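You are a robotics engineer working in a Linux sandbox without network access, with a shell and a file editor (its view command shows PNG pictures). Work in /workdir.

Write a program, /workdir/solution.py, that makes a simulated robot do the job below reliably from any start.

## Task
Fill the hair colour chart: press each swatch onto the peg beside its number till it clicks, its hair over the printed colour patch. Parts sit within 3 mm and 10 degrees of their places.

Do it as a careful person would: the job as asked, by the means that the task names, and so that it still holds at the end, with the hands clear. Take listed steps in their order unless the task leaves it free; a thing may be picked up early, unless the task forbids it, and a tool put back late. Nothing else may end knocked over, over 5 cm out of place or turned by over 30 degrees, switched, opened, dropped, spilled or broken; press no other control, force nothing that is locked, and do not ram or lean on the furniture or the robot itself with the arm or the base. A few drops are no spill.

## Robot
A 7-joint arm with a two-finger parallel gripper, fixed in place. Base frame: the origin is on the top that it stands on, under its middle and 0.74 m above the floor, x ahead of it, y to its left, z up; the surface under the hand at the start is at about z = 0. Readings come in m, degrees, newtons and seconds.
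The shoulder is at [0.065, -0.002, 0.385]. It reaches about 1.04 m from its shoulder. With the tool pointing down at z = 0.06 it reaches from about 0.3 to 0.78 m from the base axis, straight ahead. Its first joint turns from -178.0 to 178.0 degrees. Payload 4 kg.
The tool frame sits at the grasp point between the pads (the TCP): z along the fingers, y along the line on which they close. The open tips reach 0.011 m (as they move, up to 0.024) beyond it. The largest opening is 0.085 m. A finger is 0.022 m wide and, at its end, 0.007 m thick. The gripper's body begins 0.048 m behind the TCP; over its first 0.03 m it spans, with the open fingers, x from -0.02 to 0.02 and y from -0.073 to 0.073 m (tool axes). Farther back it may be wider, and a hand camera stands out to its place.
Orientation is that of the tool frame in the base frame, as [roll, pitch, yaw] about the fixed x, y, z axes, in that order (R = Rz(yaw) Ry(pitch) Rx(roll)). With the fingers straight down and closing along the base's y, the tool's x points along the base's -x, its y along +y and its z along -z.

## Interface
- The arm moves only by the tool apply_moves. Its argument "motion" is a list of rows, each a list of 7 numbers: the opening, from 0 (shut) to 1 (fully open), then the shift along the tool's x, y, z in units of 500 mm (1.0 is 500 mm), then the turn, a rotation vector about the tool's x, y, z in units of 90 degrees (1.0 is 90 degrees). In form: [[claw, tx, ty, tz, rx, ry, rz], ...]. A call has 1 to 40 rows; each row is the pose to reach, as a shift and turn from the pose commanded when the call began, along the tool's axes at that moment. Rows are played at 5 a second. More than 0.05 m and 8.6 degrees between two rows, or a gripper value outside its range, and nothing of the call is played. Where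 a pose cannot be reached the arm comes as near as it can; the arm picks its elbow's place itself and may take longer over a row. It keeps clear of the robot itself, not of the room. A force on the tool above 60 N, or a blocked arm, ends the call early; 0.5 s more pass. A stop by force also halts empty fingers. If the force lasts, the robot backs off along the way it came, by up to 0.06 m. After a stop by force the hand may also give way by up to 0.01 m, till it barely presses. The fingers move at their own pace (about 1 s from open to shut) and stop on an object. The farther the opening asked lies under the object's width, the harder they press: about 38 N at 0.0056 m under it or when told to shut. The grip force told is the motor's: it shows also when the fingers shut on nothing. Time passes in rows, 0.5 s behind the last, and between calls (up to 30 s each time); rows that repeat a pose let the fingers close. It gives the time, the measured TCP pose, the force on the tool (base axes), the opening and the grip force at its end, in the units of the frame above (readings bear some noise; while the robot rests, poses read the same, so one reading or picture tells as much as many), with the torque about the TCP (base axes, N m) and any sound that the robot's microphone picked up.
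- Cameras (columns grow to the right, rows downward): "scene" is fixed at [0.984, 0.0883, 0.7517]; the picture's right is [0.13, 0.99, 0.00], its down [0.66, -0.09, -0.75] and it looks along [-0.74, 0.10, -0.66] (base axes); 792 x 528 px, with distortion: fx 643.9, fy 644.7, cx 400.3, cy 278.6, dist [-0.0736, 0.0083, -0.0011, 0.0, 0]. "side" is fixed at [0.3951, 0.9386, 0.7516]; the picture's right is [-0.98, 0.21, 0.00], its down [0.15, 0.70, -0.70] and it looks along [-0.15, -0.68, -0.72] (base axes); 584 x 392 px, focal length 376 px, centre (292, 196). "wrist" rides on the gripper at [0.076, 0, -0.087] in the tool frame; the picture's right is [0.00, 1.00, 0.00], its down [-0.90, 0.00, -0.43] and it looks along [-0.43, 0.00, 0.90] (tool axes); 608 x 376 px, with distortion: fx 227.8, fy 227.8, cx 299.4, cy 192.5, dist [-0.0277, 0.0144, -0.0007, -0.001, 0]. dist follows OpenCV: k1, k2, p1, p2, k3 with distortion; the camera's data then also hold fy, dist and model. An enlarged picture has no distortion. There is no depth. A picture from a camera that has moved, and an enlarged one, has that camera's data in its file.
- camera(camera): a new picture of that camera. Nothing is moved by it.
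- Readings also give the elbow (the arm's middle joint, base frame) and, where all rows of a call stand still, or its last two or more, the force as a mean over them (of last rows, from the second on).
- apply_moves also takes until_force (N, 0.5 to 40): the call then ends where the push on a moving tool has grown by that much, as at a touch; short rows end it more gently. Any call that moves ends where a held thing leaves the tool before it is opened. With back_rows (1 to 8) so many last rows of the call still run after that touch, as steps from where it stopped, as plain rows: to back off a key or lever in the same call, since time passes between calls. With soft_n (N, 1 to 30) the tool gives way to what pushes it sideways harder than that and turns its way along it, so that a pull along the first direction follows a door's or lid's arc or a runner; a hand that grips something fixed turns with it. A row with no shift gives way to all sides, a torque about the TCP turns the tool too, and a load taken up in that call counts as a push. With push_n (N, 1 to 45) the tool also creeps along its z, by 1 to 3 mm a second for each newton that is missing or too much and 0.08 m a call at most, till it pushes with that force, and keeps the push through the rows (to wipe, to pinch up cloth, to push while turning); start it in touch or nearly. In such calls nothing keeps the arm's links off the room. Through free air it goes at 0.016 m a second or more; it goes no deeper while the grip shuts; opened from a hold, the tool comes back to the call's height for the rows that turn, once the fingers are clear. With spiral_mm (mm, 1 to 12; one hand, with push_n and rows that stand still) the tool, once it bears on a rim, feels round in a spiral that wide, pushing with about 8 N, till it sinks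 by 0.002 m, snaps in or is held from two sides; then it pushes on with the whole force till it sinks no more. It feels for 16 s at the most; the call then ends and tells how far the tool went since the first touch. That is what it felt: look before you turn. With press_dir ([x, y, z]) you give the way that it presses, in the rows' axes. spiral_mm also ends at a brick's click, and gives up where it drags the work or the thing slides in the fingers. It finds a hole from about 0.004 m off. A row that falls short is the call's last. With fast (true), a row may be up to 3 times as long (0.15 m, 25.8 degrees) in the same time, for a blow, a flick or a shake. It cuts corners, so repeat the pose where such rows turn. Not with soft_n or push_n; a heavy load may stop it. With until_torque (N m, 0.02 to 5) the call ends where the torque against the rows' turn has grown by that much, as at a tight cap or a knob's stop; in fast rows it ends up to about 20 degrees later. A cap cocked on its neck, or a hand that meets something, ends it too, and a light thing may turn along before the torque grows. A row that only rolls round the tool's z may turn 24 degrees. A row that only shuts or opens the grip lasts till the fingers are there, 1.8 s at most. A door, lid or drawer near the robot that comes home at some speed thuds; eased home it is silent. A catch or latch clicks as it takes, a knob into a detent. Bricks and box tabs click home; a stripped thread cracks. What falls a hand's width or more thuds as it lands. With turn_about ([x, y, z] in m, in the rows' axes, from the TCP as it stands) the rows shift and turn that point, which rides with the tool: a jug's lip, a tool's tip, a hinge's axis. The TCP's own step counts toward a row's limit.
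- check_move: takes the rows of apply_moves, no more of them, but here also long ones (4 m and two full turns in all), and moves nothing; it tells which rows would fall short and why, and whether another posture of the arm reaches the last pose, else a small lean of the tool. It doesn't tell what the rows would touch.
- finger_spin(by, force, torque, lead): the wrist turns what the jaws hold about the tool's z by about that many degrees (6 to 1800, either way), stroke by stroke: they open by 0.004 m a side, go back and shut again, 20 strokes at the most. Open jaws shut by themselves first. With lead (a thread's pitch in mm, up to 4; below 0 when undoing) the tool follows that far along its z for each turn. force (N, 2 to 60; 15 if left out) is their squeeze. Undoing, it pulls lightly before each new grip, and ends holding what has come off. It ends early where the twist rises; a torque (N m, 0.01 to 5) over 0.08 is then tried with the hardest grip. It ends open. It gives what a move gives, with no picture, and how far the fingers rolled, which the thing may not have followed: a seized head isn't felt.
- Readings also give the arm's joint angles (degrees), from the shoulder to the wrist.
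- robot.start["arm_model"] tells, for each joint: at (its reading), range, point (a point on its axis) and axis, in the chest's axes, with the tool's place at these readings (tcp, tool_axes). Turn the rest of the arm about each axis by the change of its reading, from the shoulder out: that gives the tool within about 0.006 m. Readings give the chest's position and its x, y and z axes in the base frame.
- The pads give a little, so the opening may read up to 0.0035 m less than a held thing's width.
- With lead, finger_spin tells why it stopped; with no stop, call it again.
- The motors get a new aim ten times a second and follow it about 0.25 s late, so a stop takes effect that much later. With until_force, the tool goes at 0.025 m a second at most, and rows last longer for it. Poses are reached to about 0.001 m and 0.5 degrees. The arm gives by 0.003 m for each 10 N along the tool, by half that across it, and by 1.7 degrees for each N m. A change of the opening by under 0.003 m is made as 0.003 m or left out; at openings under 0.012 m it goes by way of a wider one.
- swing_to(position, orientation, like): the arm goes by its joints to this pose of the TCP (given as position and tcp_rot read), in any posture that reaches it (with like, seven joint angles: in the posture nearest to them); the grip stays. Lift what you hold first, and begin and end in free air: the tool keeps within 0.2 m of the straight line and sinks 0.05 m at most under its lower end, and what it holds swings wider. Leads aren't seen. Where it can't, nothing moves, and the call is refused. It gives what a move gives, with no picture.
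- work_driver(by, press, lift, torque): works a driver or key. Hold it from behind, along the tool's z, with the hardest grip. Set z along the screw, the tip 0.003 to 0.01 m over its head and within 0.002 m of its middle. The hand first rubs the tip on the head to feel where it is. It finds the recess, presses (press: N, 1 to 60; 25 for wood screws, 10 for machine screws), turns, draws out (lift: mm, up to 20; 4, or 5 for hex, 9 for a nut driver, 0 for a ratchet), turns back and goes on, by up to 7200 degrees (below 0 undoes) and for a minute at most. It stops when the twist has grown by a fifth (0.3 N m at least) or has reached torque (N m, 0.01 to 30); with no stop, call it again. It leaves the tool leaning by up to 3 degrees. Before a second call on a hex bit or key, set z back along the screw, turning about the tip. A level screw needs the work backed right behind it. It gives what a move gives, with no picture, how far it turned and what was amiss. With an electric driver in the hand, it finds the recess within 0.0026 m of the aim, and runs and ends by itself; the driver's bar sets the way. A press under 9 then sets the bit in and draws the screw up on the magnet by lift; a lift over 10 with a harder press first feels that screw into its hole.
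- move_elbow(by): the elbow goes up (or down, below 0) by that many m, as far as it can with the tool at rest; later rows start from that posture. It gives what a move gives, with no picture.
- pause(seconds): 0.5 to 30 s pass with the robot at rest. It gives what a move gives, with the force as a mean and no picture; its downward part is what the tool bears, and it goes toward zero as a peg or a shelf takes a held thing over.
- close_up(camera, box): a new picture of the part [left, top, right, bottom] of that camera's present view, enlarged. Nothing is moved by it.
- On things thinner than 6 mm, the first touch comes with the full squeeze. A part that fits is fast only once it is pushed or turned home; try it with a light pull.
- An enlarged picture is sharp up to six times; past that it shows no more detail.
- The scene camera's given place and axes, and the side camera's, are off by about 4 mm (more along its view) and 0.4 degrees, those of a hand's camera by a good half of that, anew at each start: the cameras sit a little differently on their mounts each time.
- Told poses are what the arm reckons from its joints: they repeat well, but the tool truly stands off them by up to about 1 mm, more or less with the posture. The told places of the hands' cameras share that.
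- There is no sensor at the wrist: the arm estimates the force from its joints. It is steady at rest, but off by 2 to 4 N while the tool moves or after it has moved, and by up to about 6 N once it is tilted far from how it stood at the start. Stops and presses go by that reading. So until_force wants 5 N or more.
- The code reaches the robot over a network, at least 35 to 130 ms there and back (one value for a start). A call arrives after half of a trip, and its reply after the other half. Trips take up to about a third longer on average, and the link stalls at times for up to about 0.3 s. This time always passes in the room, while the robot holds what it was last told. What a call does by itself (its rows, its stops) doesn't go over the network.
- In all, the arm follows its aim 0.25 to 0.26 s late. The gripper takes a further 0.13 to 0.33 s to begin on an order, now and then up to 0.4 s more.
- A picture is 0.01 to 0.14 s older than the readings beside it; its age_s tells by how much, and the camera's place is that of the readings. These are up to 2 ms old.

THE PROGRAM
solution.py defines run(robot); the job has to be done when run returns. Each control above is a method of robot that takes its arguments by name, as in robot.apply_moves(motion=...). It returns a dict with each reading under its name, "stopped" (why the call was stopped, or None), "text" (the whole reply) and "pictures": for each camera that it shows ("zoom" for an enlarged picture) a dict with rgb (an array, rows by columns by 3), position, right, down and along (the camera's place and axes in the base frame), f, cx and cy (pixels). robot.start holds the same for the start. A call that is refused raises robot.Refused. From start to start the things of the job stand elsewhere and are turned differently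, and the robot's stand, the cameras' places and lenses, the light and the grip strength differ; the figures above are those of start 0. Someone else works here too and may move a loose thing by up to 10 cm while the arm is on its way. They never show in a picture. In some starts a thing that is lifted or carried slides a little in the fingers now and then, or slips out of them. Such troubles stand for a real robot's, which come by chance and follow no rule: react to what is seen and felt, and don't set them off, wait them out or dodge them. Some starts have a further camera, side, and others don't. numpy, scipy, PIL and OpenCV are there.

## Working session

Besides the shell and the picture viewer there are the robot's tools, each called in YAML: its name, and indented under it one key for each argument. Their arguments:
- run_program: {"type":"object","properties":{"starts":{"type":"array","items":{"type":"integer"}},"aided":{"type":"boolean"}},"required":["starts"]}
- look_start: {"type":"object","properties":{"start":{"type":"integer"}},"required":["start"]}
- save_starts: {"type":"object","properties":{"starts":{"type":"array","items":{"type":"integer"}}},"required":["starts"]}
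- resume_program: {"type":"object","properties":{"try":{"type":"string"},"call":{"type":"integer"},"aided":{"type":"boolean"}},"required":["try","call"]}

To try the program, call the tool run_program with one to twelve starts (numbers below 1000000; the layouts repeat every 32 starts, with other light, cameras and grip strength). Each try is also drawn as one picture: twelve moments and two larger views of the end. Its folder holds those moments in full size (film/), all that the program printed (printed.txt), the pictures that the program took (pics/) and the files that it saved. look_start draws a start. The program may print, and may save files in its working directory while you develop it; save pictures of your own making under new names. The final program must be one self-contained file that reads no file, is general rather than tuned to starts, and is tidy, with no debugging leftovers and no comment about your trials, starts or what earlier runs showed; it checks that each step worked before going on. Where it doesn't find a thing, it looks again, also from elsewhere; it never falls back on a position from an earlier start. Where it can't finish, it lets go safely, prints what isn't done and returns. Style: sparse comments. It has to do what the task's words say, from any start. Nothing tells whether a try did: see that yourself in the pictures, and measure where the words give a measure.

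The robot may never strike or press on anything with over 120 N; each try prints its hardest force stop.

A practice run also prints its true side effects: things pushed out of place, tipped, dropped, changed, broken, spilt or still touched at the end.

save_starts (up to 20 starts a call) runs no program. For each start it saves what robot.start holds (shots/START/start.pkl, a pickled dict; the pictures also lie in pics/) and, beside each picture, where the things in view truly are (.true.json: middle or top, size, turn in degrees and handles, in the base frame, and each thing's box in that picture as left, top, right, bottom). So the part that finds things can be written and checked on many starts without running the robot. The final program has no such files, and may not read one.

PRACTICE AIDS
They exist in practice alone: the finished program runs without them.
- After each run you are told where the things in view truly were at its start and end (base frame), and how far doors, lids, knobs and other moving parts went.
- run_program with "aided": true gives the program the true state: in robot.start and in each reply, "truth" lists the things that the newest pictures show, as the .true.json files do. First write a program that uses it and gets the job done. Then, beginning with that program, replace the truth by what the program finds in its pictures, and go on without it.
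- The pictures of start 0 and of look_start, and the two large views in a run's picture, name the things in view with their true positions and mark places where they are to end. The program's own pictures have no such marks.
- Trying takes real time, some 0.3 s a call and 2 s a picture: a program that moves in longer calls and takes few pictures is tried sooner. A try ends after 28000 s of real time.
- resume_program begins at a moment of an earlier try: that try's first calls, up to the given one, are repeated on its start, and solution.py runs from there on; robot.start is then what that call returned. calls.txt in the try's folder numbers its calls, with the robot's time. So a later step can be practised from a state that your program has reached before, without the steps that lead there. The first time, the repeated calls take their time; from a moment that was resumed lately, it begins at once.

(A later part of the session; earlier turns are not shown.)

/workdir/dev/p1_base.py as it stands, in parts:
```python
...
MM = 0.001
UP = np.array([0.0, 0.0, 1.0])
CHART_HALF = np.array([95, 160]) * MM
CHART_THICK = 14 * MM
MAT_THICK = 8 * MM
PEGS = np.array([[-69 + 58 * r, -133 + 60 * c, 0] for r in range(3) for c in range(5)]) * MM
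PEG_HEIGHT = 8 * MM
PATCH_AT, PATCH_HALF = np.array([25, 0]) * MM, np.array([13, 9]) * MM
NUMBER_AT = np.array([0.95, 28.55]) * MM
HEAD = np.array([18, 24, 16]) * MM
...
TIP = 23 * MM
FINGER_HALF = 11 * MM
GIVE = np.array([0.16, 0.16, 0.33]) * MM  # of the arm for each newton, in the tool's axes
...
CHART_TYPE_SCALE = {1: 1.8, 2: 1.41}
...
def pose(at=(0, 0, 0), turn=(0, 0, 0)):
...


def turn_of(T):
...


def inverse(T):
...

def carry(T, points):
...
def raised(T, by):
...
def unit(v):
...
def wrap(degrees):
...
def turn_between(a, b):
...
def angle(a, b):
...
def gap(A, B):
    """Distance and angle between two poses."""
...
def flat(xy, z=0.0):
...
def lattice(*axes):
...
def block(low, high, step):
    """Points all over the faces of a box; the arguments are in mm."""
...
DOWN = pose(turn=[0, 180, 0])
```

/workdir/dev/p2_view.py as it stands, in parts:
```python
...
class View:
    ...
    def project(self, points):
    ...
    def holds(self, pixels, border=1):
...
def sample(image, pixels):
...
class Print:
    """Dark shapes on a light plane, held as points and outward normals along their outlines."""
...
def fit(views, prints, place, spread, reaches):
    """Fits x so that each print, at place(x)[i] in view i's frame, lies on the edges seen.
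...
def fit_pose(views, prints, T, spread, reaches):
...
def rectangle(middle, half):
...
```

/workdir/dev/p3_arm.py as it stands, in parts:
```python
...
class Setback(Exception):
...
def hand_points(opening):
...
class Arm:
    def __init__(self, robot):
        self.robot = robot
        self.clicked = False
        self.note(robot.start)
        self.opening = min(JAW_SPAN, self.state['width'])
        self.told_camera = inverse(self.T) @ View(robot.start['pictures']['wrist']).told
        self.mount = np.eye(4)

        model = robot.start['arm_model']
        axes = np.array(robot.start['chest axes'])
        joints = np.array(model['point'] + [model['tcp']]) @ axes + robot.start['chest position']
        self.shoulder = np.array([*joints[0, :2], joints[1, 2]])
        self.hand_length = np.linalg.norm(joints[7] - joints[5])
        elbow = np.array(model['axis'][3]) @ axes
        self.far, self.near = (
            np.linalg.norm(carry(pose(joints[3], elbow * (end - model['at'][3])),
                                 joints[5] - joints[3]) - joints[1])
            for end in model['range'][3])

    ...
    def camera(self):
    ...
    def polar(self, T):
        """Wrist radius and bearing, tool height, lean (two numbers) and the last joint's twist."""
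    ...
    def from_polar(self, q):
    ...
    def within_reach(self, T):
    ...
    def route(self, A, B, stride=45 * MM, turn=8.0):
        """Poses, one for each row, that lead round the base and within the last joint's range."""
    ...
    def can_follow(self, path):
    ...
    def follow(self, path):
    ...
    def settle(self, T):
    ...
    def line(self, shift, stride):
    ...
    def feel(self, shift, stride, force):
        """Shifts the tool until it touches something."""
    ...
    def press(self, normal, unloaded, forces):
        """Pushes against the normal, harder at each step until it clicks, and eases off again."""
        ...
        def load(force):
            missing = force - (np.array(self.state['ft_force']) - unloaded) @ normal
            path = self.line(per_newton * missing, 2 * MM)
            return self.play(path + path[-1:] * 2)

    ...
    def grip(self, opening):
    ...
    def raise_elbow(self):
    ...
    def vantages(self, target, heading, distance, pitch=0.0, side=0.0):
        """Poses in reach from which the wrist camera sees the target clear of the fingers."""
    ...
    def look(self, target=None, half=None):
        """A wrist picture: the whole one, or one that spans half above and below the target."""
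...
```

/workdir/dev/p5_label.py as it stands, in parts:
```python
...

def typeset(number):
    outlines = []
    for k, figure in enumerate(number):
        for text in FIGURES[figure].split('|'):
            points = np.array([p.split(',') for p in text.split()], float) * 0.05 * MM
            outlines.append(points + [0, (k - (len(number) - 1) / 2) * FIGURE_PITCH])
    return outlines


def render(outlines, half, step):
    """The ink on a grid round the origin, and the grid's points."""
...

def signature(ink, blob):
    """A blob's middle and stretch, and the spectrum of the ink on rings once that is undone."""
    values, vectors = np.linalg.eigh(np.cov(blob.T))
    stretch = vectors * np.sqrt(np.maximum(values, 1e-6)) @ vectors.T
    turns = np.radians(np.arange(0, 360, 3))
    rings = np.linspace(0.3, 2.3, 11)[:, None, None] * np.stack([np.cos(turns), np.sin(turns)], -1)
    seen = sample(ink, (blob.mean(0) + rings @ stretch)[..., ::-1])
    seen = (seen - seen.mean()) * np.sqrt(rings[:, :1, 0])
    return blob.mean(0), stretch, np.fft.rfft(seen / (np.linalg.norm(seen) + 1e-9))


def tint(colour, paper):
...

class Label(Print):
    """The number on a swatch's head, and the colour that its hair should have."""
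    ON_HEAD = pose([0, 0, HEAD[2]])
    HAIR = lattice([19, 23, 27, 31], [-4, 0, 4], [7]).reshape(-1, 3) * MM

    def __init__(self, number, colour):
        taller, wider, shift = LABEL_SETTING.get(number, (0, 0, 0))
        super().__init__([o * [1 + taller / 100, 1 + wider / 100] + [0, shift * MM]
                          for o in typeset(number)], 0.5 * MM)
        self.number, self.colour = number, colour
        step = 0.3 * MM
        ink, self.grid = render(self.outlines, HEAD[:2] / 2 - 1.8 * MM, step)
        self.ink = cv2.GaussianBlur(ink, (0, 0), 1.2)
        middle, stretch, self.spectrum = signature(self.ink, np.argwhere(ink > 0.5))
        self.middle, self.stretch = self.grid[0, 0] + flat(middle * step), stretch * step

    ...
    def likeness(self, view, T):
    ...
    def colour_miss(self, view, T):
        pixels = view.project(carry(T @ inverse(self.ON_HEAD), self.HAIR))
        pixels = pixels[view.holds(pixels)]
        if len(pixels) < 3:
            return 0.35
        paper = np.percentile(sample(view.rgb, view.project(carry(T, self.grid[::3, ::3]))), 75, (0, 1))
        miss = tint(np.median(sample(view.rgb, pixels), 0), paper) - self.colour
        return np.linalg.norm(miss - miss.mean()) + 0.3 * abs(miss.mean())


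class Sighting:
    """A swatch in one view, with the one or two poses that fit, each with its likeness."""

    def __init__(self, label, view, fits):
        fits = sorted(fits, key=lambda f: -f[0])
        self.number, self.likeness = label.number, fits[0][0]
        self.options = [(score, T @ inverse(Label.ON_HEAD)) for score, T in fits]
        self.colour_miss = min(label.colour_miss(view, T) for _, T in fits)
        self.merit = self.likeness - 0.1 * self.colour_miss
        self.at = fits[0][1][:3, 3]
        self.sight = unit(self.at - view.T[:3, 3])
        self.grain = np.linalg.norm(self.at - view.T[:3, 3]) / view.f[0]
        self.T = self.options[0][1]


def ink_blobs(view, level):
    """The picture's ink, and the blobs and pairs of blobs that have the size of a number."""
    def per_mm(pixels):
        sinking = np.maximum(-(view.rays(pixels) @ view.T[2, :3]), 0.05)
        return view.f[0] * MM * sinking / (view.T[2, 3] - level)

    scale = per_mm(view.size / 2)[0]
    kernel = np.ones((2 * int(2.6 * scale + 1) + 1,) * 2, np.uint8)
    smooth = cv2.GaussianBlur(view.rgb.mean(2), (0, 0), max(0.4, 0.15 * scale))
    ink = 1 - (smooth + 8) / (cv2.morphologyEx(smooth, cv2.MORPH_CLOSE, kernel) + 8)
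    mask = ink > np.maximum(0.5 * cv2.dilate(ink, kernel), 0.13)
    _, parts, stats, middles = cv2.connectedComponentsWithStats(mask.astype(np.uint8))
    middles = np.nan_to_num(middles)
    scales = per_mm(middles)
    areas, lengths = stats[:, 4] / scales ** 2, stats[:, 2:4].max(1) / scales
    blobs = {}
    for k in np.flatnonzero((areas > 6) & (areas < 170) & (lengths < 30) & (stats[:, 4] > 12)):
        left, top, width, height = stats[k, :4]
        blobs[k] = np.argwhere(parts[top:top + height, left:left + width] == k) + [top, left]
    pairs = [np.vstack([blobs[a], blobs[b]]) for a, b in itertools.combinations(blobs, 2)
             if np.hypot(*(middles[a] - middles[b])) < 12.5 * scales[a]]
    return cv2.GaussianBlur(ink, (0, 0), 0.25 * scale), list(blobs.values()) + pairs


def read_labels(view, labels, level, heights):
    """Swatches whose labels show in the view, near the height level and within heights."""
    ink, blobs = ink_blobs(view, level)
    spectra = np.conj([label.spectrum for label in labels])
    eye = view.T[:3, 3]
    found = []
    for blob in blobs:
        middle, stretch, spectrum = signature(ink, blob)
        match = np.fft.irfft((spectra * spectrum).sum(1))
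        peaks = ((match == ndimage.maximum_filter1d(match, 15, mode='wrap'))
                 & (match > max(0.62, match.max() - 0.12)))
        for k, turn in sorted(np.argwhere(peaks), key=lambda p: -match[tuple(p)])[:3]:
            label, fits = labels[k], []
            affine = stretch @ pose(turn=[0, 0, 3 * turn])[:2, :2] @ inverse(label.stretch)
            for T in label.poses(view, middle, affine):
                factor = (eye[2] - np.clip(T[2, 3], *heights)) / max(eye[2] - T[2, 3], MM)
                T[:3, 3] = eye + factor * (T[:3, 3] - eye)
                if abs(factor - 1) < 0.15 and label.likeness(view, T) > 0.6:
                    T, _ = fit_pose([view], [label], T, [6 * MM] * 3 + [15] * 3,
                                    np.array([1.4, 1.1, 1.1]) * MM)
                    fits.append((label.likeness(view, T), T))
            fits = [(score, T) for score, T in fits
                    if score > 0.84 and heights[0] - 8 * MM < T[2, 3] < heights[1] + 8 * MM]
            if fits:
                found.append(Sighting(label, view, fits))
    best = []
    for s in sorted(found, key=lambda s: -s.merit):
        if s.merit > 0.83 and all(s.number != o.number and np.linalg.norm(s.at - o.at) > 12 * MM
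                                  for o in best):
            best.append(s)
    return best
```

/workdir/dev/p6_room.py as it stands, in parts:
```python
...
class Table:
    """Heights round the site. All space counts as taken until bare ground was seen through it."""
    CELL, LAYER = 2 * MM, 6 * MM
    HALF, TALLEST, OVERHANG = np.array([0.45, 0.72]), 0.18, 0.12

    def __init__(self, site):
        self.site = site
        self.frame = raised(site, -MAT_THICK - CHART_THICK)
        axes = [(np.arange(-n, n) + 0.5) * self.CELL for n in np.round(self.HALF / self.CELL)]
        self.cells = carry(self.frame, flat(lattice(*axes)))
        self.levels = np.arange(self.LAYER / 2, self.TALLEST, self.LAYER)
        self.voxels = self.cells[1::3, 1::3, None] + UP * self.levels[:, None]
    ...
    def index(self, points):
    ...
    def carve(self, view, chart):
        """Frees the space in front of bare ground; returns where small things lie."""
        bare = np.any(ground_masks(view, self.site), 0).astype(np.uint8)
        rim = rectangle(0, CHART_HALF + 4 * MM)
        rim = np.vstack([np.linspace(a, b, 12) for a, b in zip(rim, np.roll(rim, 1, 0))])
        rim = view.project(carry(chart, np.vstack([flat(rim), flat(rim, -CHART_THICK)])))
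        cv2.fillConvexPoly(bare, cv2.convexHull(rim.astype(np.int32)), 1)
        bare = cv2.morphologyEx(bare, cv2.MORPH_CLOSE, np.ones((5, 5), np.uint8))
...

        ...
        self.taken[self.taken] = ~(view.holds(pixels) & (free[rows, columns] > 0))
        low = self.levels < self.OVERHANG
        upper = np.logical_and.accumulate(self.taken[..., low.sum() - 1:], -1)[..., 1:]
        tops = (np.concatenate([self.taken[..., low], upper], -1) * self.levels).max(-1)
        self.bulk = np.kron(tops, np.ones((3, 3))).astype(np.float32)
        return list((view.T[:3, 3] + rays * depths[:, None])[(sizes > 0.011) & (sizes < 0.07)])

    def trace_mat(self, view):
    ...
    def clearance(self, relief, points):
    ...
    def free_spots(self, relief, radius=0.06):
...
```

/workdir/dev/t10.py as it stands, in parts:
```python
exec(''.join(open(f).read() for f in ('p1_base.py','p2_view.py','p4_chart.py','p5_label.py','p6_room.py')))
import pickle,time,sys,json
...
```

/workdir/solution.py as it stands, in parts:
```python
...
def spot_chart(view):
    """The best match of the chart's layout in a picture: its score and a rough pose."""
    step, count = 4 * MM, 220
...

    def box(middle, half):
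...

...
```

View /workdir/v/m.png

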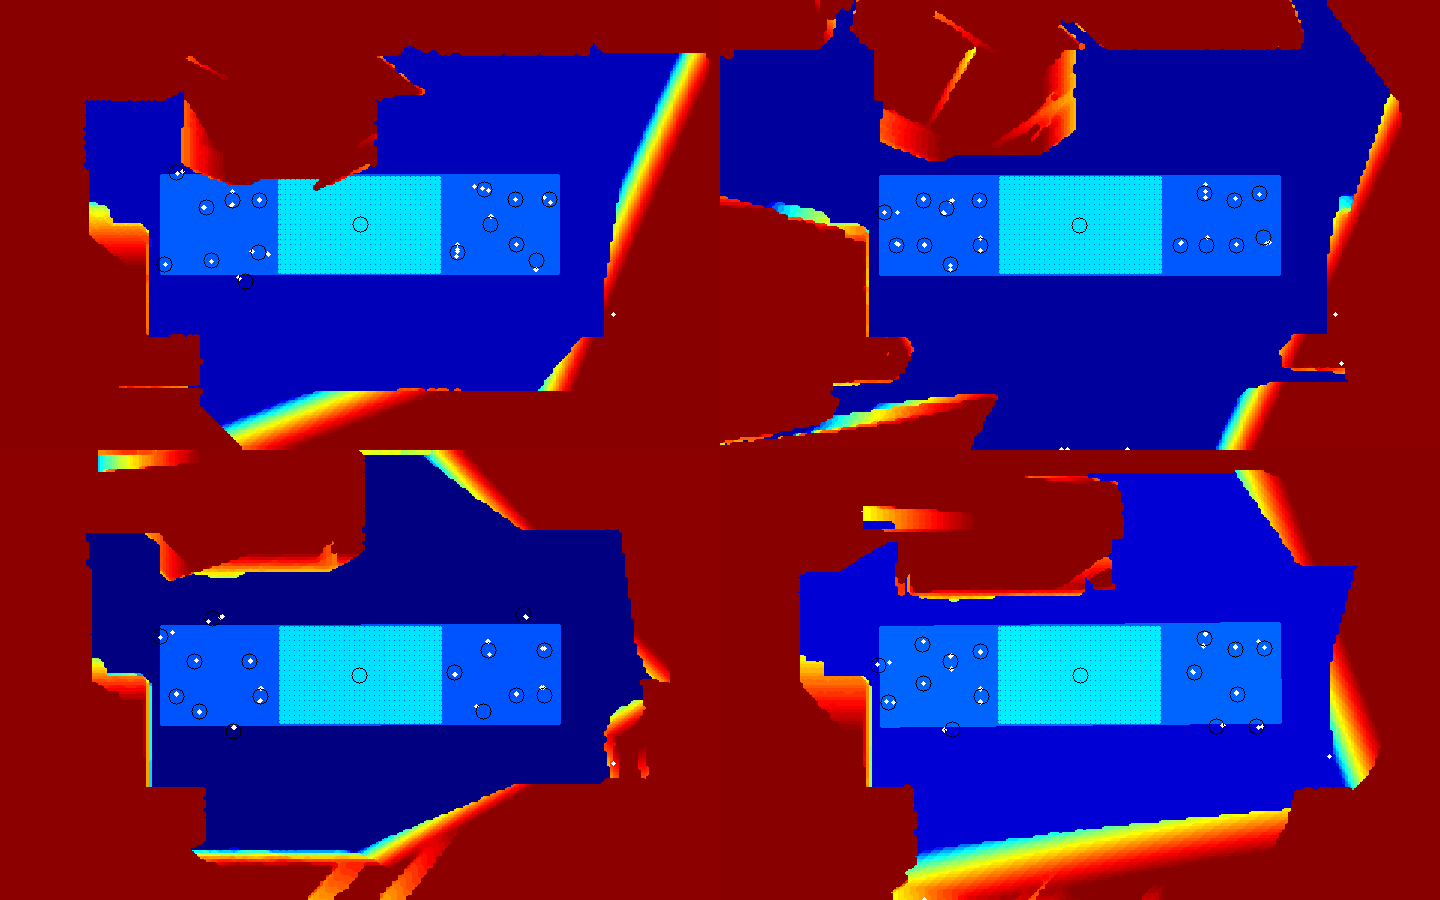

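```bash
cd /workdir/dev; python3 - <<'E'
s=open('p6_room.py').read()
s=s.replace("HALF, TALLEST, OVERHANG = np.array([0.45, 0.72]), 0.18, 0.12","HALF, TALLEST = np.array([0.45, 0.72]), 0.18")
a=s.index("        low = self.levels < self.OVERHANG"); b=s.index("        self.bulk = np.kron")
s=s[:a]+'''        supported = ndimage.maximum_filter(self.taken[..., self.levels < 0.06].any(-1), 7)
        tops = (self.taken * self.levels).max(-1) * supported
'''+s[b:]
open('p6_room.py','w').write(s)

s=open('p5_label.py').read()
a=s.index('def typeset'); b=s.index('def signature')
typ=s[a:b]
s=s[:a]+s[b:]
open('p5_label.py','w').write(s)
v=open('p2_view.py').read()
open('p2_view.py','w').write(v+typ)
E
cat > p4_chart.py <<'E'
# ---------------------------------------------------------------- the chart

def match_plan(view, layout, step, around, radius, headings):
    """Where a layout best matches the view's picture of a level plane: a score and a pose."""
    count = int(radius / step)
    axis = np.arange(-count, count + 1) * step
    plan = sample(cv2.GaussianBlur(view.white, (0, 0), 1),
                  view.project(carry(around, flat(lattice(axis, axis)))))
    plan += 20 * (plan == 0) * (np.indices(plan.shape).sum(0) // 3 % 2).astype(np.float32)
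    best = (-1, around)
    for heading in headings:
        spin = cv2.getRotationMatrix2D((count, count), -heading, 1)
        turned = cv2.warpAffine(plan, spin, plan.shape, borderMode=cv2.BORDER_REFLECT)
        _, score, _, corner = cv2.minMaxLoc(cv2.matchTemplate(turned, layout, cv2.TM_CCOEFF_NORMED))
        if score > best[0]:
            middle = (np.array(corner[::-1]) + np.array(layout.shape) // 2 - count) * step
            best = (score, around @ pose(turn=[0, 0, heading]) @ pose(flat(middle)))
    return best


def spot_chart(view):
    """The best match of the chart's layout in a picture: its score and a rough pose."""
    step = 4 * MM
    cells = lattice(np.arange(-26, 27) * step, np.arange(-42, 43) * step)

    def box(middle, half):
        return np.clip((half - np.abs(cells - middle)) / step + 0.5, 0, 1).prod(-1)

    layout = 0.45 + 0.55 * box(0, CHART_HALF)
    for peg in PEGS[:, :2]:
        layout -= 0.7 * box(peg + PATCH_AT, PATCH_HALF)
        layout -= 0.35 * box(peg + NUMBER_AT, np.array([8, 11]) * MM)
        layout -= 0.25 * box(peg, np.array([5, 6]) * MM)
    layout = cv2.GaussianBlur(layout.astype(np.float32), (0, 0), 0.7)
    return match_plan(view, layout, step, pose(UP * (MAT_THICK + CHART_THICK)), 0.88, range(0, 360, 3))


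def patch_outline(peg):
    return rectangle(peg[:2] + PATCH_AT, PATCH_HALF)


def calibrate(views, chart):
    """The wrist camera's offset from its told pose, the chart's pose, and the points that fit."""
    def place(x):
        mount, T = pose(x[:3], x[3:6]), chart @ pose(x[6:9], x[9:])
        return [inverse(view.told @ mount) @ T for view in views]

    patches = Print([patch_outline(peg) for peg in PEGS], 2.9 * MM)
    x, hits = fit(views, [patches] * len(views), place,
                  [4 * MM] * 3 + [0.4] * 3 + [10 * MM, 10 * MM, 3 * MM, 0.1, 0.1, 3],
                  np.array([8, 8, 5, 3, 1.5, 1.5]) * MM)
    return pose(x[:3], x[3:6]), chart @ pose(x[6:9], x[9:]), hits


class Chart:
    """The chart's pose, and what is printed beside each peg."""
    NUMBERS = [str(n) for n in range(1, 100)]
    SHAPE = np.vstack([flat(lattice(*(np.arange(-h, h, 1.9 * MM) for h in CHART_HALF))).reshape(-1, 3)]
                      + [peg + block((-3, -5, 7), (3, 5, 8), 2) for peg in PEGS])

    def __init__(self, T, views):
        self.T = T
        drawn = [render(self.outlines(n), np.array([11, 14]) * MM, 0.5 * MM) for n in self.NUMBERS]
        inks = np.array([cv2.GaussianBlur(ink, (0, 0), 1).ravel() for ink, _ in drawn])
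        self.inks, self.grid = unit(inks - inks.mean(1, keepdims=True)), drawn[0][1]
        self.swatches = [self.read_field(views, peg) for peg in PEGS]

    @staticmethod
    def outlines(number, at=0):
        return [o * CHART_TYPE_SCALE[len(number)] + at for o in typeset(number)]

    def read_number(self, view, T, peg):
        pixels = view.project(carry(T, peg + flat(NUMBER_AT) + self.grid))
        seen = sample(view.white, pixels).ravel()
        scores = self.inks @ unit(seen.mean() - seen) * view.holds(pixels).all()
        return scores.max(), self.NUMBERS[scores.argmax()]

    def read_field(self, views, peg):
        score, number = max(self.read_number(view, self.T, peg) for view in views)
        colours = []
        for view in views:
            paper = view.project(carry(self.T, peg + flat(NUMBER_AT) + self.grid))
            patch = view.project(carry(self.T, peg + flat(PATCH_AT) + 0.45 * self.grid))
            if view.holds(paper).all() and view.holds(patch).all():
                colours.append(tint(np.median(sample(view.rgb, patch), (0, 1)),
                                    np.percentile(sample(view.rgb, paper), 75, (0, 1))))
        if score < 0.85 or not colours:
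            raise Setback('a number on the chart is unreadable')
        return Swatch(number, min(colours, key=np.min), peg)

    def seat(self, swatch):
        return self.T @ pose(swatch.peg)

    def numbers(self):
        return [o for s in self.swatches for o in self.outlines(s.number, s.peg[:2] + NUMBER_AT)]

    def legible(self, view, T):
        readings = [(s, *self.read_number(view, T, s.peg)) for s in self.swatches]
        return [s for s, score, number in readings if score > 0.85 and number == s.number]

    def track(self, view, guess=None):
        """Refits the pose to the view, from the last one or a guess; False if that doesn't fit."""
        ink = Print(self.numbers() + [patch_outline(s.peg) for s in self.swatches if not s.seated], MM)
        start, tilt = (self.T, 0.03) if guess is None else (guess, 2)
        T, _ = fit_pose([view], [ink], start, [3 * MM] * 3 + [tilt, tilt, 1],
                        np.array([3, 2.5, 1.5, 1]) * MM)
        found = len(self.legible(view, T)) >= 2
        if found:
            self.T = T
        return found

    def find_again(self, view):
        ink = render(self.numbers(), CHART_HALF, 2 * MM)[0]
        layout = cv2.GaussianBlur(ink, (0, 0), 3) - cv2.GaussianBlur(ink, (0, 0), 0.5)
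        return self.track(view, match_plan(view, layout, 2 * MM, self.T, 0.36, range(-90, 91))[1])


E
python3 - <<'E'
s=open('/workdir/dev/p5_label.py').read()
s=s.replace('''class Label(Print):
    """The number on a swatch's head, and the colour that its hair should have."""
''','''class Swatch(Print):
    """The number on a swatch's head, the colour of its hair, its peg and where it is now."""
''')
s=s.replace('''
    def __init__(self, number, colour):
''','''    SHAPE = np.vstack([block((-9, -12, 0), (9, 12, 16), 2), block((9, -10, 4), (28, 10, 14), 2),
                       block((28, -8, 3), (40, 8, 9), 2)])

    def __init__(self, number, colour, peg):
''')
s=s.replace('''        self.number, self.colour = number, colour
''','''        self.number, self.colour, self.peg = number, colour, peg
        self.T = self.last_seen = None
        self.seated, self.grain, self.normals, self.barred = False, np.inf, [UP], set()
''')
s=s.replace('''        return np.linalg.norm(miss - miss.mean()) + 0.3 * abs(miss.mean())
''','''        return np.linalg.norm(miss - miss.mean()) + 0.3 * abs(miss.mean())

    def put(self, T, grain=np.inf, normals=None):
        self.T, self.last_seen = T, (T @ self.ON_HEAD)[:3, 3]
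        self.grain, self.normals = grain, normals or [T[:3, 2]]
''')
a=s.index('class Sighting'); b=s.index('def ink_blobs')
s=s[:a]+'''class Sighting:
    """A swatch in one view, with the one or two poses that fit, each with its likeness."""

    def __init__(self, swatch, view, fits):
        self.swatch = swatch
        self.likeness, label = max(fits, key=lambda f: f[0])
        self.options = [(score, T @ inverse(Swatch.ON_HEAD)) for score, T in fits]
        self.merit = self.likeness - 0.1 * min(swatch.colour_miss(view, T) for _, T in fits)
        self.at = label[:3, 3]
        self.sight = unit(self.at - view.T[:3, 3])
        self.grain = np.linalg.norm(self.at - view.T[:3, 3]) / view.f[0]

    def likeliest(self, normals):
        def doubt(option):
            score, T = option
            return min(angle(T[:3, 2], n) for n in normals) + 0.3 * angle(T[:3, 2], UP) - 500 * score

        return min(self.options, key=doubt)[1]


'''+s[b:]
a=s.index('def read_labels')
t=s[a:].replace('view, labels, level','view, swatches, level').replace('label.spectrum for label in labels','swatch.spectrum for swatch in swatches').replace('label, fits = labels[k]','swatch, fits = swatches[k]').replace('label.','swatch.').replace('[label]','[swatch]').replace('Sighting(label','Sighting(swatch').replace('s.number != o.number','s.swatch is not o.swatch')
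open('/workdir/dev/p5_label.py','w').write(s[:a]+t)
E
cat > p7_job.py <<'E'
# ---------------------------------------------------------------- the job

UPRIGHT, STANDING = np.eye(4), pose(UP * HEAD[0] / 2, [0, -90, 0])


class Grasp:
    """A way to hold a head, across its sides (axis 1) or from label to socket (axis 2).

    bite is how far the fingertips pass the head's middle; with a roll, the closing jaws
    turn the head into line.
    """

    def __init__(self, axis, pitch, flip, roll, bite, shift):
        self.kind, self.width = (axis, pitch, flip, roll), HEAD[axis]
        self.opening = self.width + (7 + abs(roll) / 5) * MM
        middle = pose(UP * HEAD[2] / 2, [90 * (axis - 1), 0, 0]) @ pose(turn=[0, pitch, 0])
        hand = pose([shift * MM, 0, TIP - bite * MM], [0, 0, flip]) @ DOWN
        self.taking, self.holding = middle @ pose(turn=[roll, 0, 0]) @ hand, middle @ hand
        self.lean = angle(self.holding[:3, 2], -UP)
        self.cost = 0.6 * min(self.lean, 60) + 1.2 * abs(roll) + 3 * (4 - bite) + abs(shift)


def all_grasps():
    """For each way of turning the hand, its grasps, the best first."""
    pitches = ([(1, p) for p in (*range(-32, 33, 8), -45, 45, 55, 125, 135)]
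               + [(2, p) for p in (45, 55, 125, 135)])
    return [sorted((Grasp(axis, pitch, flip, roll, bite, shift)
                    for bite in (4, 2, 0, -2, -3) for shift in (0, -4, 4)), key=lambda g: g.cost)
            for axis, pitch in pitches for flip in (0, 180) for roll in (0, -8, 8, -16, 16)]


def can_rest(holding, rest):
    """Whether the hand stays off the ground when the swatch in it rests like this."""
    return carry(rest @ holding, hand_points(RELEASE))[:, 2].min() > 1.5 * MM


class Job:
    def __init__(self, robot):
        self.robot, self.arm = robot, Arm(robot)
        self.chart = self.table = self.held = self.holding = None
        self.hints = []
        self.grasps = all_grasps()

    # ---- getting about

    def relief(self, roomy, without=None):
        things = [carry(self.chart.seat(s) if s.seated else s.T, Swatch.SHAPE)
                  for s in self.chart.swatches if s is not without and (s.seated or s.T is not None)]
        return self.table.relief(np.vstack(things + [carry(self.chart.T, Chart.SHAPE)]), roomy)

    def travel(self, goal, then=()):
        """Goes to the goal by the lowest clear way; False, with nothing moved, if there is none."""
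        arm = self.arm
        body = hand_points(max(arm.opening, arm.state['width']))
        if self.held:
            body = np.vstack([body, carry(inverse(self.holding), Swatch.SHAPE)])
        relief = self.table and self.relief(roomy=False)
        for height in (0.08, 0.11, 0.15, 0.19, 0.24):
            up, over = (raised(T, max(0, height - T[2, 3])) for T in (arm.T, goal))
            if self.table and all(self.table.clearance(relief, carry(T, body)) > 8 * MM
                                  for T in arm.route(up, over, 10 * MM, 5)):
                break
        path, last = [], arm.T
        for T in up, over, goal:
            if T is goal or gap(last, T)[0] > 3 * MM:
                path, last = path + arm.route(last, T) + [T], T
        if not arm.can_follow(path + list(then)):
            return False
        arm.follow(path)
        return True

    def face(self, target, heading, distance, **slant):
        poses = self.arm.vantages(target, heading, distance, **slant)
        if self.table:
            relief, body = self.relief(roomy=True), hand_points(self.arm.opening)
            poses = (T for T in poses if self.table.clearance(relief, carry(T, body)) > 10 * MM)
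        return any(self.travel(T) for T in itertools.islice(poses, 10))

    def heading(self):
        return np.degrees(np.arctan2(-self.arm.T[1, 0], -self.arm.T[0, 0]))

    # ---- finding things

    def fixed_views(self):
        return [View(self.robot.camera(camera=name)['pictures'][name])
                for name in self.robot.start['pictures'] if name != 'wrist']

    def find_chart(self):
        arm = self.arm
        for bearing in (20, -30, 70, -80, 120):
            fixed = self.fixed_views()
            score, guess = max(map(spot_chart, fixed + [arm.look()]), key=lambda found: found[0])
            try:
                if score > 0.45:
                    return self.learn_chart(guess, fixed)
            except Setback as setback:
                print(f'Looking for the chart again: {setback}')
            self.travel(arm.from_polar([0.38, bearing, 0.3, 0, 0, 0]))
        raise Setback('the chart was not found')

    def learn_chart(self, guess, fixed):
        """Looks at the chart from four sides, which also shows how the wrist camera sits."""
        arm, middle = self.arm, guess[:3, 3]
        twist = arm.polar(guess @ DOWN)[5]
        sides = sorted(((0, 0), (-90, 22), (180, -20), (90, 15)),
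                       key=lambda side: wrap(twist + side[0]), reverse=bool(arm.twist() > 0))
        close, wide = [], []
        for heading, pitch in sides:
            if self.face(middle, turn_of(guess)[2] + heading, 0.26, pitch=pitch):
                close.append(arm.look(middle, 0.115))
                wide.append(arm.look())
        if len(close) < 3:
            raise Setback('it is out of reach')
        mount, T, hits = calibrate(close, max(map(spot_chart, close[-2:]), key=lambda f: f[0])[1])
        if hits.min() < 100:
            raise Setback('its pictures do not agree')
        for view in close + wide:
            view.T = view.told @ mount
        self.chart, arm.mount = Chart(T, close), mount
        self.table = Table(pose(T[:3, 3], UP * turn_of(T)))
        for view in fixed + wide:
            self.hints += self.table.carve(view, T)
        for view in wide:
            self.table.trace_mat(view)

    def map_round(self):
        view = self.arm.look()
        self.hints += self.table.carve(view, self.chart.T)
        self.table.trace_mat(view)

    def observe(self, target, half):
        """Reads the labels round the target and notes where those swatches lie."""
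        chart, view = self.chart, self.arm.look(target, half)
        printed = [view.project(carry(chart.seat(s), flat(NUMBER_AT))) for s in chart.legible(view, chart.T)]
        relief = self.table.relief(carry(chart.T, Chart.SHAPE), roomy=False)
        seen = []
        for sighting in read_labels(view, chart.swatches, target[2], (0.008, 0.055)):
            swatch, grain = sighting.swatch, sighting.grain
            if swatch.seated or any(np.linalg.norm(view.project(sighting.at) - p) * grain < 10 * MM
                                    for p in printed):
                continue
            known = swatch.T is not None and np.linalg.norm(sighting.at - swatch.last_seen) < 25 * MM
            if not known and swatch.T is not None and sighting.likeness < 0.95:
                continue
            seen.append(swatch)
            if not known or grain < max(1.3 * swatch.grain, 0.4 * MM):
                T = sighting.likeliest(swatch.normals if known else [UP])
                # A distant label's depth is vague: slide it along the line of sight until it rests.
                play = max(0, 20 * grain - 3 * MM)
                afloat = self.table.clearance(relief, carry(T, Swatch.SHAPE))
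                if afloat > -0.03:
                    T = pose(sighting.sight * np.clip(afloat, -play, play)) @ T
                swatch.put(T, grain, [option[:3, 2] for _, option in sighting.options])
        return seen

    def survey(self):
        site, arm = self.table.site, self.arm
        twist = arm.polar(site @ DOWN)[5]
        for end in sorted((1, -1), key=lambda e: abs(wrap(twist - 90 * e) - arm.twist())):
            for along, heading in (0.26, -90 * end), (0.41, -90 * end), (0.36, 180):
                target = carry(site, [0.01, along * end, 0])
                if self.face(target, turn_of(site)[2] + heading, 0.29):
                    self.map_round()
                    self.observe(target, 0.115)

    def unexplained(self, swatch):
        """Places where something small was seen that is no known swatch, the likeliest first."""
        known = [carry(s.T, [15 * MM, 0, 0]) for s in self.chart.swatches if s.T is not None]
        left = [h for h in self.hints if all(np.linalg.norm((h - k)[:2]) > 0.03 for k in known)
                and np.linalg.norm(h - self.table.site[:3, 3]) < 0.58]
        places = []
        while left:
            near = np.linalg.norm(np.array(left) - np.array(left)[:, None], axis=2) < 0.03
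            group = near[near.sum(1).argmax()]
            places.append(np.array(left)[group].mean(0))
            left = list(np.array(left)[~group])
        return ([] if swatch.last_seen is None else [swatch.last_seen]) + places[:3]

    def search_steps(self, swatch):
        """Ever wider ways of looking for a swatch; yields after each look."""
        if swatch.last_seen is not None:
            for turn, distance, half in (0, 0.2, 0.07), (90, 0.29, 0.13):
                if self.face(swatch.last_seen, self.heading() + turn, distance):
                    yield self.observe(swatch.last_seen, half)
            self.hints = []
            self.check_chart()
            yield self.observe(self.chart.T[:3, 3], 0.115)
            yield self.survey()
        places = self.unexplained(swatch)
        for place in places:
            if self.face(place, self.heading(), 0.2):
                yield self.observe(place, 0.06)
        for place, side, twist in itertools.product(places, (58, -58), range(-150, 151, 60)):
            heading = np.sign(side) * twist - self.arm.polar(pose(place) @ DOWN)[5]
            if self.face(place, heading, 0.32, side=side):
                yield self.observe(place, 0.05)

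    def search(self, swatch):
        if not any(swatch.T is not None for _ in self.search_steps(swatch)):
            swatch.last_seen = self.chart.T[:3, 3]
            raise Setback('it was not found')

    def check_chart(self):
        """Looks at the whole chart from above, and finds it again if it was moved."""
        chart, arm = self.chart, self.arm
        for turn in (180, 90, -90):
            if self.face(chart.T[:3, 3], turn_of(chart.T)[2] + turn, 0.3):
                view = arm.look(chart.T[:3, 3], 0.16)
                if chart.track(view) or chart.find_again(view):
                    return
        raise Setback('the chart is out of sight')

    # ---- taking a swatch

    def plan_grasps(self, swatch):
        """The grasps that reach the swatch freely, the best first."""
        arm, table = self.arm, self.table
        levels = [(0, 2.5 * MM, self.relief(True, swatch)), (20, 1.2 * MM, self.relief(False, swatch))]
        standing = angle(swatch.T[:3, 0], UP) < 30

        def crowding(grasp):
            points = carry(swatch.T @ grasp.taking, hand_points(grasp.opening))
            back = -(swatch.T @ grasp.taking)[:3, 2]
            for cost, need, relief in levels:
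                if all(table.clearance(relief, points + back * d) > need
                       for d in np.linspace(0, HOVER, 5)):
                    return cost
            return np.inf

        options = []
        for family in self.grasps:
            T = swatch.T @ family[0].taking
            if (family[0].kind in swatch.barred or angle(T[:3, 2], -UP) > 60
                    or not arm.within_reach(T) or not arm.within_reach(T @ pose(-UP * HOVER))):
                continue
            cost, best = np.inf, None
            for grasp in family:
                if grasp.cost >= cost:
                    break
                detour = (0 if self.can_seat(swatch, grasp.holding)
                          else 100 if can_rest(grasp.holding, UPRIGHT)
                          else 200 if can_rest(grasp.holding, STANDING) and not standing else np.inf)
                total = grasp.cost + detour + (crowding(grasp) if detour < cost else 0)
                if total < cost:
                    cost, best = total, grasp
            if best:
                twists = [arm.twist(), arm.polar(T)[5], arm.polar(self.chart.seat(swatch) @ best.holding)[5]]
                options.append((cost + 0.03 * np.abs(np.diff(twists)).sum(), best))
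        return [grasp for _, grasp in sorted(options, key=lambda option: option[0])]

    def can_seat(self, swatch, holding):
        goal = self.chart.seat(swatch) @ holding
        return (angle(holding[:3, 2], -UP) < 36 and can_rest(holding, UPRIGHT)
                and self.arm.within_reach(goal))

    def approach(self, swatch):
        for grasp in self.plan_grasps(swatch)[:15]:
            goal = swatch.T @ grasp.taking
            self.arm.opening = grasp.opening
            if self.travel(goal @ pose(-UP * HOVER), [goal]):
                return grasp
        for turn in (0, 120):
            if self.face(swatch.last_seen, self.heading() + turn, 0.22):
                self.map_round()
                self.observe(swatch.last_seen, 0.05)
        swatch.barred.clear()
        raise Setback('the hand has no room round it')

    def confirm(self, swatch):
        """Measures the swatch again from where the hand is, if its label faces the camera."""
        eye = (self.arm.T @ self.arm.camera)[:3, 3]
        if angle(swatch.T[:3, 2], unit(eye - swatch.last_seen)) < 55:
            if not all(swatch in self.observe(swatch.last_seen, half) for half in (0.055, 0.022)):
                swatch.T = None
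                raise Setback('it is no longer where it was')

    def pick(self, swatch):
        arm = self.arm
        self.approach(swatch)
        for _ in range(3):
            self.confirm(swatch)
            before, grasp = arm.T, self.approach(swatch)
            if max(np.divide(gap(before, arm.T), (25 * MM, 20))) < 1:
                break
        hover, goal = arm.T, swatch.T @ grasp.taking
        arm.settle(goal @ pose(-UP * HOVER))
        arm.feel(goal[:3, 3] - arm.T[:3, 3], 3.5 * MM, 8)
        arrived = gap(arm.T, goal)[0] < 3 * MM
        if arrived and HEAD[2] - 3 * MM < arm.grip(0) < HEAD[1] + 3 * MM:
            self.held, self.holding, swatch.T = swatch, grasp.holding, None
            swatch.barred.clear()
            arm.follow(arm.line(UP * 30 * MM, 10 * MM))
            return
        swatch.barred.add(grasp.kind)
        arm.grip(grasp.opening)
        arm.follow(arm.route(arm.T, hover, 15 * MM))
        raise Setback('the jaws missed it' if arrived else 'the hand touched something')

    def let_go(self, swatch):
        swatch.put(self.arm.T @ inverse(self.holding))
        self.held = None
        self.arm.grip(self.arm.state['width'] + RELEASE - HEAD[1])
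        self.arm.follow(self.arm.line(UP * 30 * MM, 10 * MM))

    def set_down(self, swatch):
        """Lays the swatch on free ground, as near to upright as this grasp allows."""
        arm = self.arm
        rest = max((UPRIGHT, STANDING), key=lambda r: (can_rest(self.holding, r), -(r @ self.holding)[2, 2]
                                                       + (r is UPRIGHT) * can_rest(self.holding, r)))
        relief, body = self.relief(roomy=True), hand_points(RELEASE)
        spots = self.table.free_spots(relief)
        radii = np.linalg.norm((spots - arm.shoulder)[:, :2], axis=1)
        costs = np.linalg.norm(spots - arm.T[:3, 3], axis=1) + 3 * np.abs(radii - 0.42)
        for spot, turn in itertools.product(spots[np.argsort(costs)[:30]], (0, 60, -60, 120, -120, 180)):
            goal = pose(spot, UP * (turn_of(self.chart.T) + turn)) @ rest @ self.holding
            above = raised(goal, 25 * MM)
            if (arm.within_reach(goal) and self.table.clearance(relief, carry(goal, body)) > -5 * MM
                    and self.travel(above, [goal])):
                arm.feel(-UP * 27 * MM, 2 * MM, 6)
                return self.let_go(swatch)
        raise Setback('there is no free place to lay it down')

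    # ---- seating a swatch

    def measure_hold(self, swatch):
        """Updates how the swatch sits in the jaws, from a picture of its label."""
        arm = self.arm
        label = arm.T @ inverse(self.holding) @ Swatch.ON_HEAD
        view, z = arm.look(label[:3, 3], 18 * MM), label[2, 3]
        for sighting in read_labels(view, self.chart.swatches, z, (z - 12 * MM, z + 12 * MM)):
            T = sighting.likeliest([label[:3, 2]]) @ Swatch.ON_HEAD
            if sighting.swatch is swatch and gap(T, label)[0] < 15 * MM:
                jaws = arm.T[:3, 1] * np.sign(arm.T[:3, 1] @ T[:3, 1])
                if angle(T[:3, 1], jaws) < 5:
                    T[:3, :3] = pose(turn=turn_between(T[:3, 1], jaws))[:3, :3] @ T[:3, :3]
                    T, _ = fit_pose([view], [swatch], T, [3 * MM] * 3 + [0.03, 5, 1], [MM, 0.7 * MM])
                self.holding = Swatch.ON_HEAD @ inverse(T) @ arm.T
                return
        raise Setback('its label does not show in the hand')

    def on_peg(self, swatch, T):
        offset = inverse(self.chart.seat(swatch)) @ T
        return (np.hypot(*offset[:2, 3]) < 3 * MM and offset[2, 3] < 4.5 * MM
                and np.linalg.norm(turn_of(offset)) < 10)

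    def hover_over_peg(self, swatch):
        """Brings the swatch over its peg and measures both; False if this grasp can't seat it."""
        for _ in range(3):
            goal = self.chart.seat(swatch) @ self.holding
            if not (self.can_seat(swatch, raised(self.holding, MM))
                    and self.travel(raised(goal, 26 * MM), [goal])):
                return False
            if self.chart.track(self.arm.look(self.chart.seat(swatch)[:3, 3], 0.085)):
                self.measure_hold(swatch)
                if max(np.divide(gap(goal, self.chart.seat(swatch) @ self.holding), (6 * MM, 6))) < 1:
                    return True
            else:
                self.check_chart()
        raise Setback('it could not be lined up with its peg')

    def insert(self, swatch):
        arm = self.arm
        for nudge in np.array([[0, 0], [0, 0], [1, 0], [-1, 0], [0, 1], [0, -1]]) * 1.1 * MM:
            if not self.hover_over_peg(swatch):
                return self.set_down(swatch)
            seat = self.chart.seat(swatch)
            normal = seat[:3, 2]
            arm.settle(seat @ pose(flat(nudge, PEG_HEIGHT + 3 * MM)) @ self.holding)
            arm.clicked, unloaded = False, np.array(arm.state['ft_force'])
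            arm.feel(-normal * (PEG_HEIGHT + 5 * MM), MM, 7)
            if self.on_peg(swatch, arm.T @ inverse(self.holding)):
                arm.press(normal, unloaded, [24])
                if not arm.clicked:
                    self.measure_hold(swatch)
                if arm.clicked or self.on_peg(swatch, arm.T @ inverse(self.holding)):
                    swatch.seated = arm.clicked
                    return self.let_go(swatch)
            arm.follow(arm.line(normal * 15 * MM, 5 * MM))
        raise Setback('it does not go onto its peg')

    def press_home(self, swatch):
        """Presses a swatch that sits on its peg with the shut fingertips."""
        arm, seat = self.arm, self.chart.seat(swatch)
        poses = [seat @ Swatch.ON_HEAD @ pose(turn=[0, pitch, 0])
                 @ pose([-np.sign(pitch) * FINGER_HALF, 0, TIP + MM], [0, 0, flip]) @ DOWN
                 for pitch in range(-32, 33, 8) for flip in (0, 180)]
        poses.sort(key=lambda T: 3 * angle(T[:3, 2], -UP) + gap(T, arm.T)[1])
        arm.grip(0)
        if not any(self.travel(raised(T, 7 * MM), [T]) for T in poses if arm.within_reach(T)):
            raise Setback('it cannot be pressed from above')
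        arm.clicked, unloaded = False, np.array(arm.state['ft_force'])
        arm.feel(-seat[:3, 2] * 10 * MM, 1.5 * MM, 7)
        arm.press(seat[:3, 2], unloaded, [32, 42, 52])
        swatch.seated = arm.clicked
        arm.follow(arm.line(UP * 20 * MM, 10 * MM))
        if not swatch.seated:
            swatch.T = None
            raise Setback('it did not click')

    # ---- the whole

    def fit_swatch(self, swatch):
        for _ in range(6):
            if swatch.T is None:
                self.search(swatch)
            if self.on_peg(swatch, swatch.T):
                self.press_home(swatch)
            else:
                self.arm.raise_elbow()
                self.pick(swatch)
                self.insert(swatch)
            if swatch.seated:
                return
        raise Setback('no grasp suits its peg')

    def recover(self):
        """Gets the hand empty and clear after a setback."""
        arm, swatch = self.arm, self.held
        if swatch and arm.grip(0) > 8 * MM:
            try:
                self.set_down(swatch)
            except Setback:
                if self.held and arm.grip(0) > 8 * MM:
                    arm.feel(-UP * (arm.T[2, 3] - TIP), 3 * MM, 6)
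                    self.let_go(swatch)
        if self.held:
            self.held, swatch.last_seen = None, flat(arm.T[:2, 3], self.chart.T[2, 3])
        arm.opening = max(RELEASE, arm.opening)

    def inspect(self):
        """Looks over the chart; a swatch that isn't seen on its peg is no longer counted as done."""
        chart = self.chart
        unseen = [s for s in chart.swatches if s.seated]
        self.check_chart()
        for turn, along in itertools.product((180, -90), (-0.07, 0.05)):
            target = carry(chart.T, [0, along, HEAD[2]])
            if unseen and self.face(target, turn_of(chart.T)[2] + turn, 0.22):
                view = self.arm.look(target, 0.085)
                chart.track(view)
                for swatch in list(unseen):
                    label = chart.seat(swatch) @ Swatch.ON_HEAD
                    T, _ = fit_pose([view], [swatch], label, [2 * MM, 2 * MM, 0.1 * MM, 0.1, 0.1, 5],
                                    np.array([1.4, 1.1]) * MM)
                    if swatch.likeness(view, T) > 0.88 and max(np.divide(gap(T, label), (2 * MM, 7))) < 1:
                        unseen.remove(swatch)
        for swatch in unseen:
            swatch.put(chart.seat(swatch))
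            swatch.seated, swatch.T = False, None

    def fill(self):
        self.find_chart()
        self.survey()
        setbacks = {swatch: 0 for swatch in self.chart.swatches}
        for _ in range(3):
            while due := [s for s, count in setbacks.items() if not s.seated and count < 6]:
                swatch = min(due, key=lambda s: (setbacks[s] // 2, s.T is not None))
                try:
                    self.fit_swatch(swatch)
                except Setback as setback:
                    print(f'Swatch {swatch.number}: {setback}')
                    setbacks[swatch] += 1
                    self.recover()
            self.inspect()
            if all(s.seated or count >= 6 for s, count in setbacks.items()):
                break


def run(robot):
    job = Job(robot)
    try:
        job.fill()
    except (Setback, robot.Refused) as setback:
        print(f'Stopped: {setback}')
    left = [s.number for s in job.chart.swatches if not s.seated] if job.chart else ['all']
    print(f'Not done: swatches {", ".join(left)}' if left else 'All swatches are on their pegs.')
E
sed -i 's/^FINGER_HALF = 11 \* MM/FINGER_HALF = 11 * MM\nRELEASE = 33 * MM\nHOVER = 60 * MM/' p1_base.py
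cat > z_trace.py <<'E'


# ---- DEV TRACE
import time as _time, traceback as _tb, pickle as _pickle
np.set_printoptions(suppress=True, precision=1, linewidth=200)
_J = []; _D = [0]; _LOG = []; _SUM = []
def _p(*a): print(f"{_J[0].arm.state['time'] if _J else 0:6.1f}", ' ' * _D[0], *a)
def _T(T): return f"{T[:3, 3] * 1000} tilt{angle(T[:3, 2], UP):.1f} yaw{np.degrees(np.arctan2(T[1, 0], T[0, 0])):.1f}" if T is not None else None
def _wrap(cls, name, post=None, quiet=False):
    f = getattr(cls, name)
    def g(self, *a, **k):
        tag = name + ' ' + ' '.join(x.number for x in a if isinstance(x, Swatch))
        if not quiet: _p(tag)
        _D[0] += 1
        try: r = f(self, *a, **k)
        except Setback as e:
            if name == 'fit_swatch': _SUM.append(f"{a[0].number}@{_J[0].arm.state['time']:.0f}: {str(e)[:60]}")
            raise
        finally: _D[0] -= 1
        if post:
            o = post(self, r, *a, **k)
            if o: _p(tag, '->', o)
        return r
    setattr(cls, name, g)
for _n in 'find_chart survey search check_chart pick insert press_home fit_swatch recover inspect'.split(): _wrap(Job, _n)
_wrap(Job, 'set_down', lambda j, r, s: _SUM.append(f'{s.number} laid') or _T(s.T))
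_wrap(Job, 'learn_chart', lambda j, r, *a: f"{_T(j.chart.T)} mount {j.arm.mount[:3, 3] * 1000} {turn_of(j.arm.mount)} {[s.number for s in j.chart.swatches]}")
_wrap(Job, 'observe', lambda j, r, t, h: f"h{h} " + ('; '.join(f"{s.number} {_T(s.T)}" for s in r) if len(r) < 3 else ' '.join(s.number for s in r)), True)
_wrap(Job, 'approach', lambda j, g, s: f"{g.kind} cost {g.cost:.0f} hold {g.holding[:3, 3] * 1000} joints {np.round(j.arm.state['joint angles'])}", True)
_wrap(Job, 'measure_hold', lambda j, r, s: f"{j.holding[:3, 3] * 1000} z {np.degrees(j.holding[:2, 2])} y {np.degrees(j.holding[0, 1]):.1f} w {j.arm.state['width']}", True)
_wrap(Job, 'on_peg', lambda j, r, s, T: gap(T, j.chart.seat(s))[0] < 0.02 and f"{r} {(inverse(j.chart.seat(s)) @ T)[:3, 3] * 1000} {turn_of(inverse(j.chart.seat(s)) @ T)}", True)
_wrap(Job, 'face', lambda j, r, *a, **k: not r and f'FAILED {a} {k}', True)
_wrap(Chart, 'track', lambda c, r, v, *a: f"{r} {_T(c.T)} legible {len(c.legible(v, c.T))}", True)
_wrap(Arm, 'settle', lambda a, r, T: f"{(a.T - T)[:3, 3] * 1000} {gap(a.T, T)[1]:.1f}deg F{a.state['ft_force']} w {a.state['width']}", True)
_wrap(Arm, 'feel', lambda a, r, *x: f"{a.T[:3, 3] * 1000} F{a.state['ft_force']} {a.state['stopped']}", True)
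_wrap(Arm, 'grip', lambda a, r, o: f"{r} F{a.state['ft_force']}", True)
def _keep(a, v, *x):
    _LOG.append((f"{a.state['time']:.0f}", dict(rgb=v.rgb.astype(np.uint8), position=v.T[:3, 3], right=v.T[:3, 0], down=v.T[:3, 1], along=v.T[:3, 2], f=v.f[0], fy=v.f[1], cx=v.centre[0] + .5, cy=v.centre[1] + .5, dist=v.dist, tool=a.T)))
    return f'#{len(_LOG) - 1}'
_wrap(Arm, 'look', _keep, True)
_press = Arm.press; _PR = [False]
def _pp(self, *a):
    _PR[0] = True
    try: return _press(self, *a)
    finally: _PR[0] = False
Arm.press = _pp
class _Robot:
    def __init__(self, r): self.r = r; self.snaps = 0; self.peak = 0
    def __getattr__(self, n): return getattr(self.r, n)
    def check_move(self, **k):
        try: r = self.r.check_move(**k)
        except self.r.Refused as e: _p('CHECK REFUSED', e); raise
        if 'fall short' in r['text']: _p('CHECK', r['text'].replace('\n', ' ')[:260])
        return r
    def move_elbow(self, **k):
        r = self.r.move_elbow(**k); _p('elbow', np.round(r['joint angles']), r['position'], r['time']); return r
    def apply_moves(self, **k):
        r = self.r.apply_moves(**k)
        h = re.findall('heard:.*', r['text']); self.snaps += 'snap' in str(h); self.peak = max(self.peak, np.linalg.norm(r['ft_force']))
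        if _PR[0] or h or (r['stopped'] and 'until_force' not in k): _p('  move', np.array(r['position']) * 1000, r['ft_force'], r['width'], r['stopped'] or '', *h)
        return r
_init = Job.__init__
def _ji(self, robot): _init(self, robot); _J.append(self)
Job.__init__ = _ji
_run = run
def run(robot):
    R = _Robot(robot)
    try: _run(R)
    except Exception: _SUM.append(_tb.format_exc()[-900:])
    j = _J[0]
    _pickle.dump(dict(log=_LOG, relief=j.table and j.relief(False), site=j.table and j.table.site, chart=j.chart and j.chart.T, colours=j.chart and {s.number: s.colour for s in j.chart.swatches}), open('log.pkl', 'wb'))
    print(' ' * 2000)
    print('SUMMARY t', j.arm.state['time'], 'snaps', R.snaps, f'peak {R.peak:.0f}', 'left', j.chart and [s.number for s in j.chart.swatches if not s.seated], _SUM)
E
cat > build.sh <<'E'
#!/bin/bash
# build.sh [extra parts...]  -> ../solution.py
cd /workdir/dev; cat p1_base.py p2_view.py p3_arm.py p5_label.py p4_chart.py p6_room.py p7_job.py "$@" > ../solution.py; python3 -c "import sys; sys.dont_write_bytecode=True; sys.path.insert(0,'..'); import solution"; python3 -m pyflakes ../solution.py 2>/dev/null; wc -l ../solution.py
E
chmod +x build.sh; ./build.sh z_trace.py; python3 --version
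```

```text
1389 ../solution.py
Python 3.13.15
```

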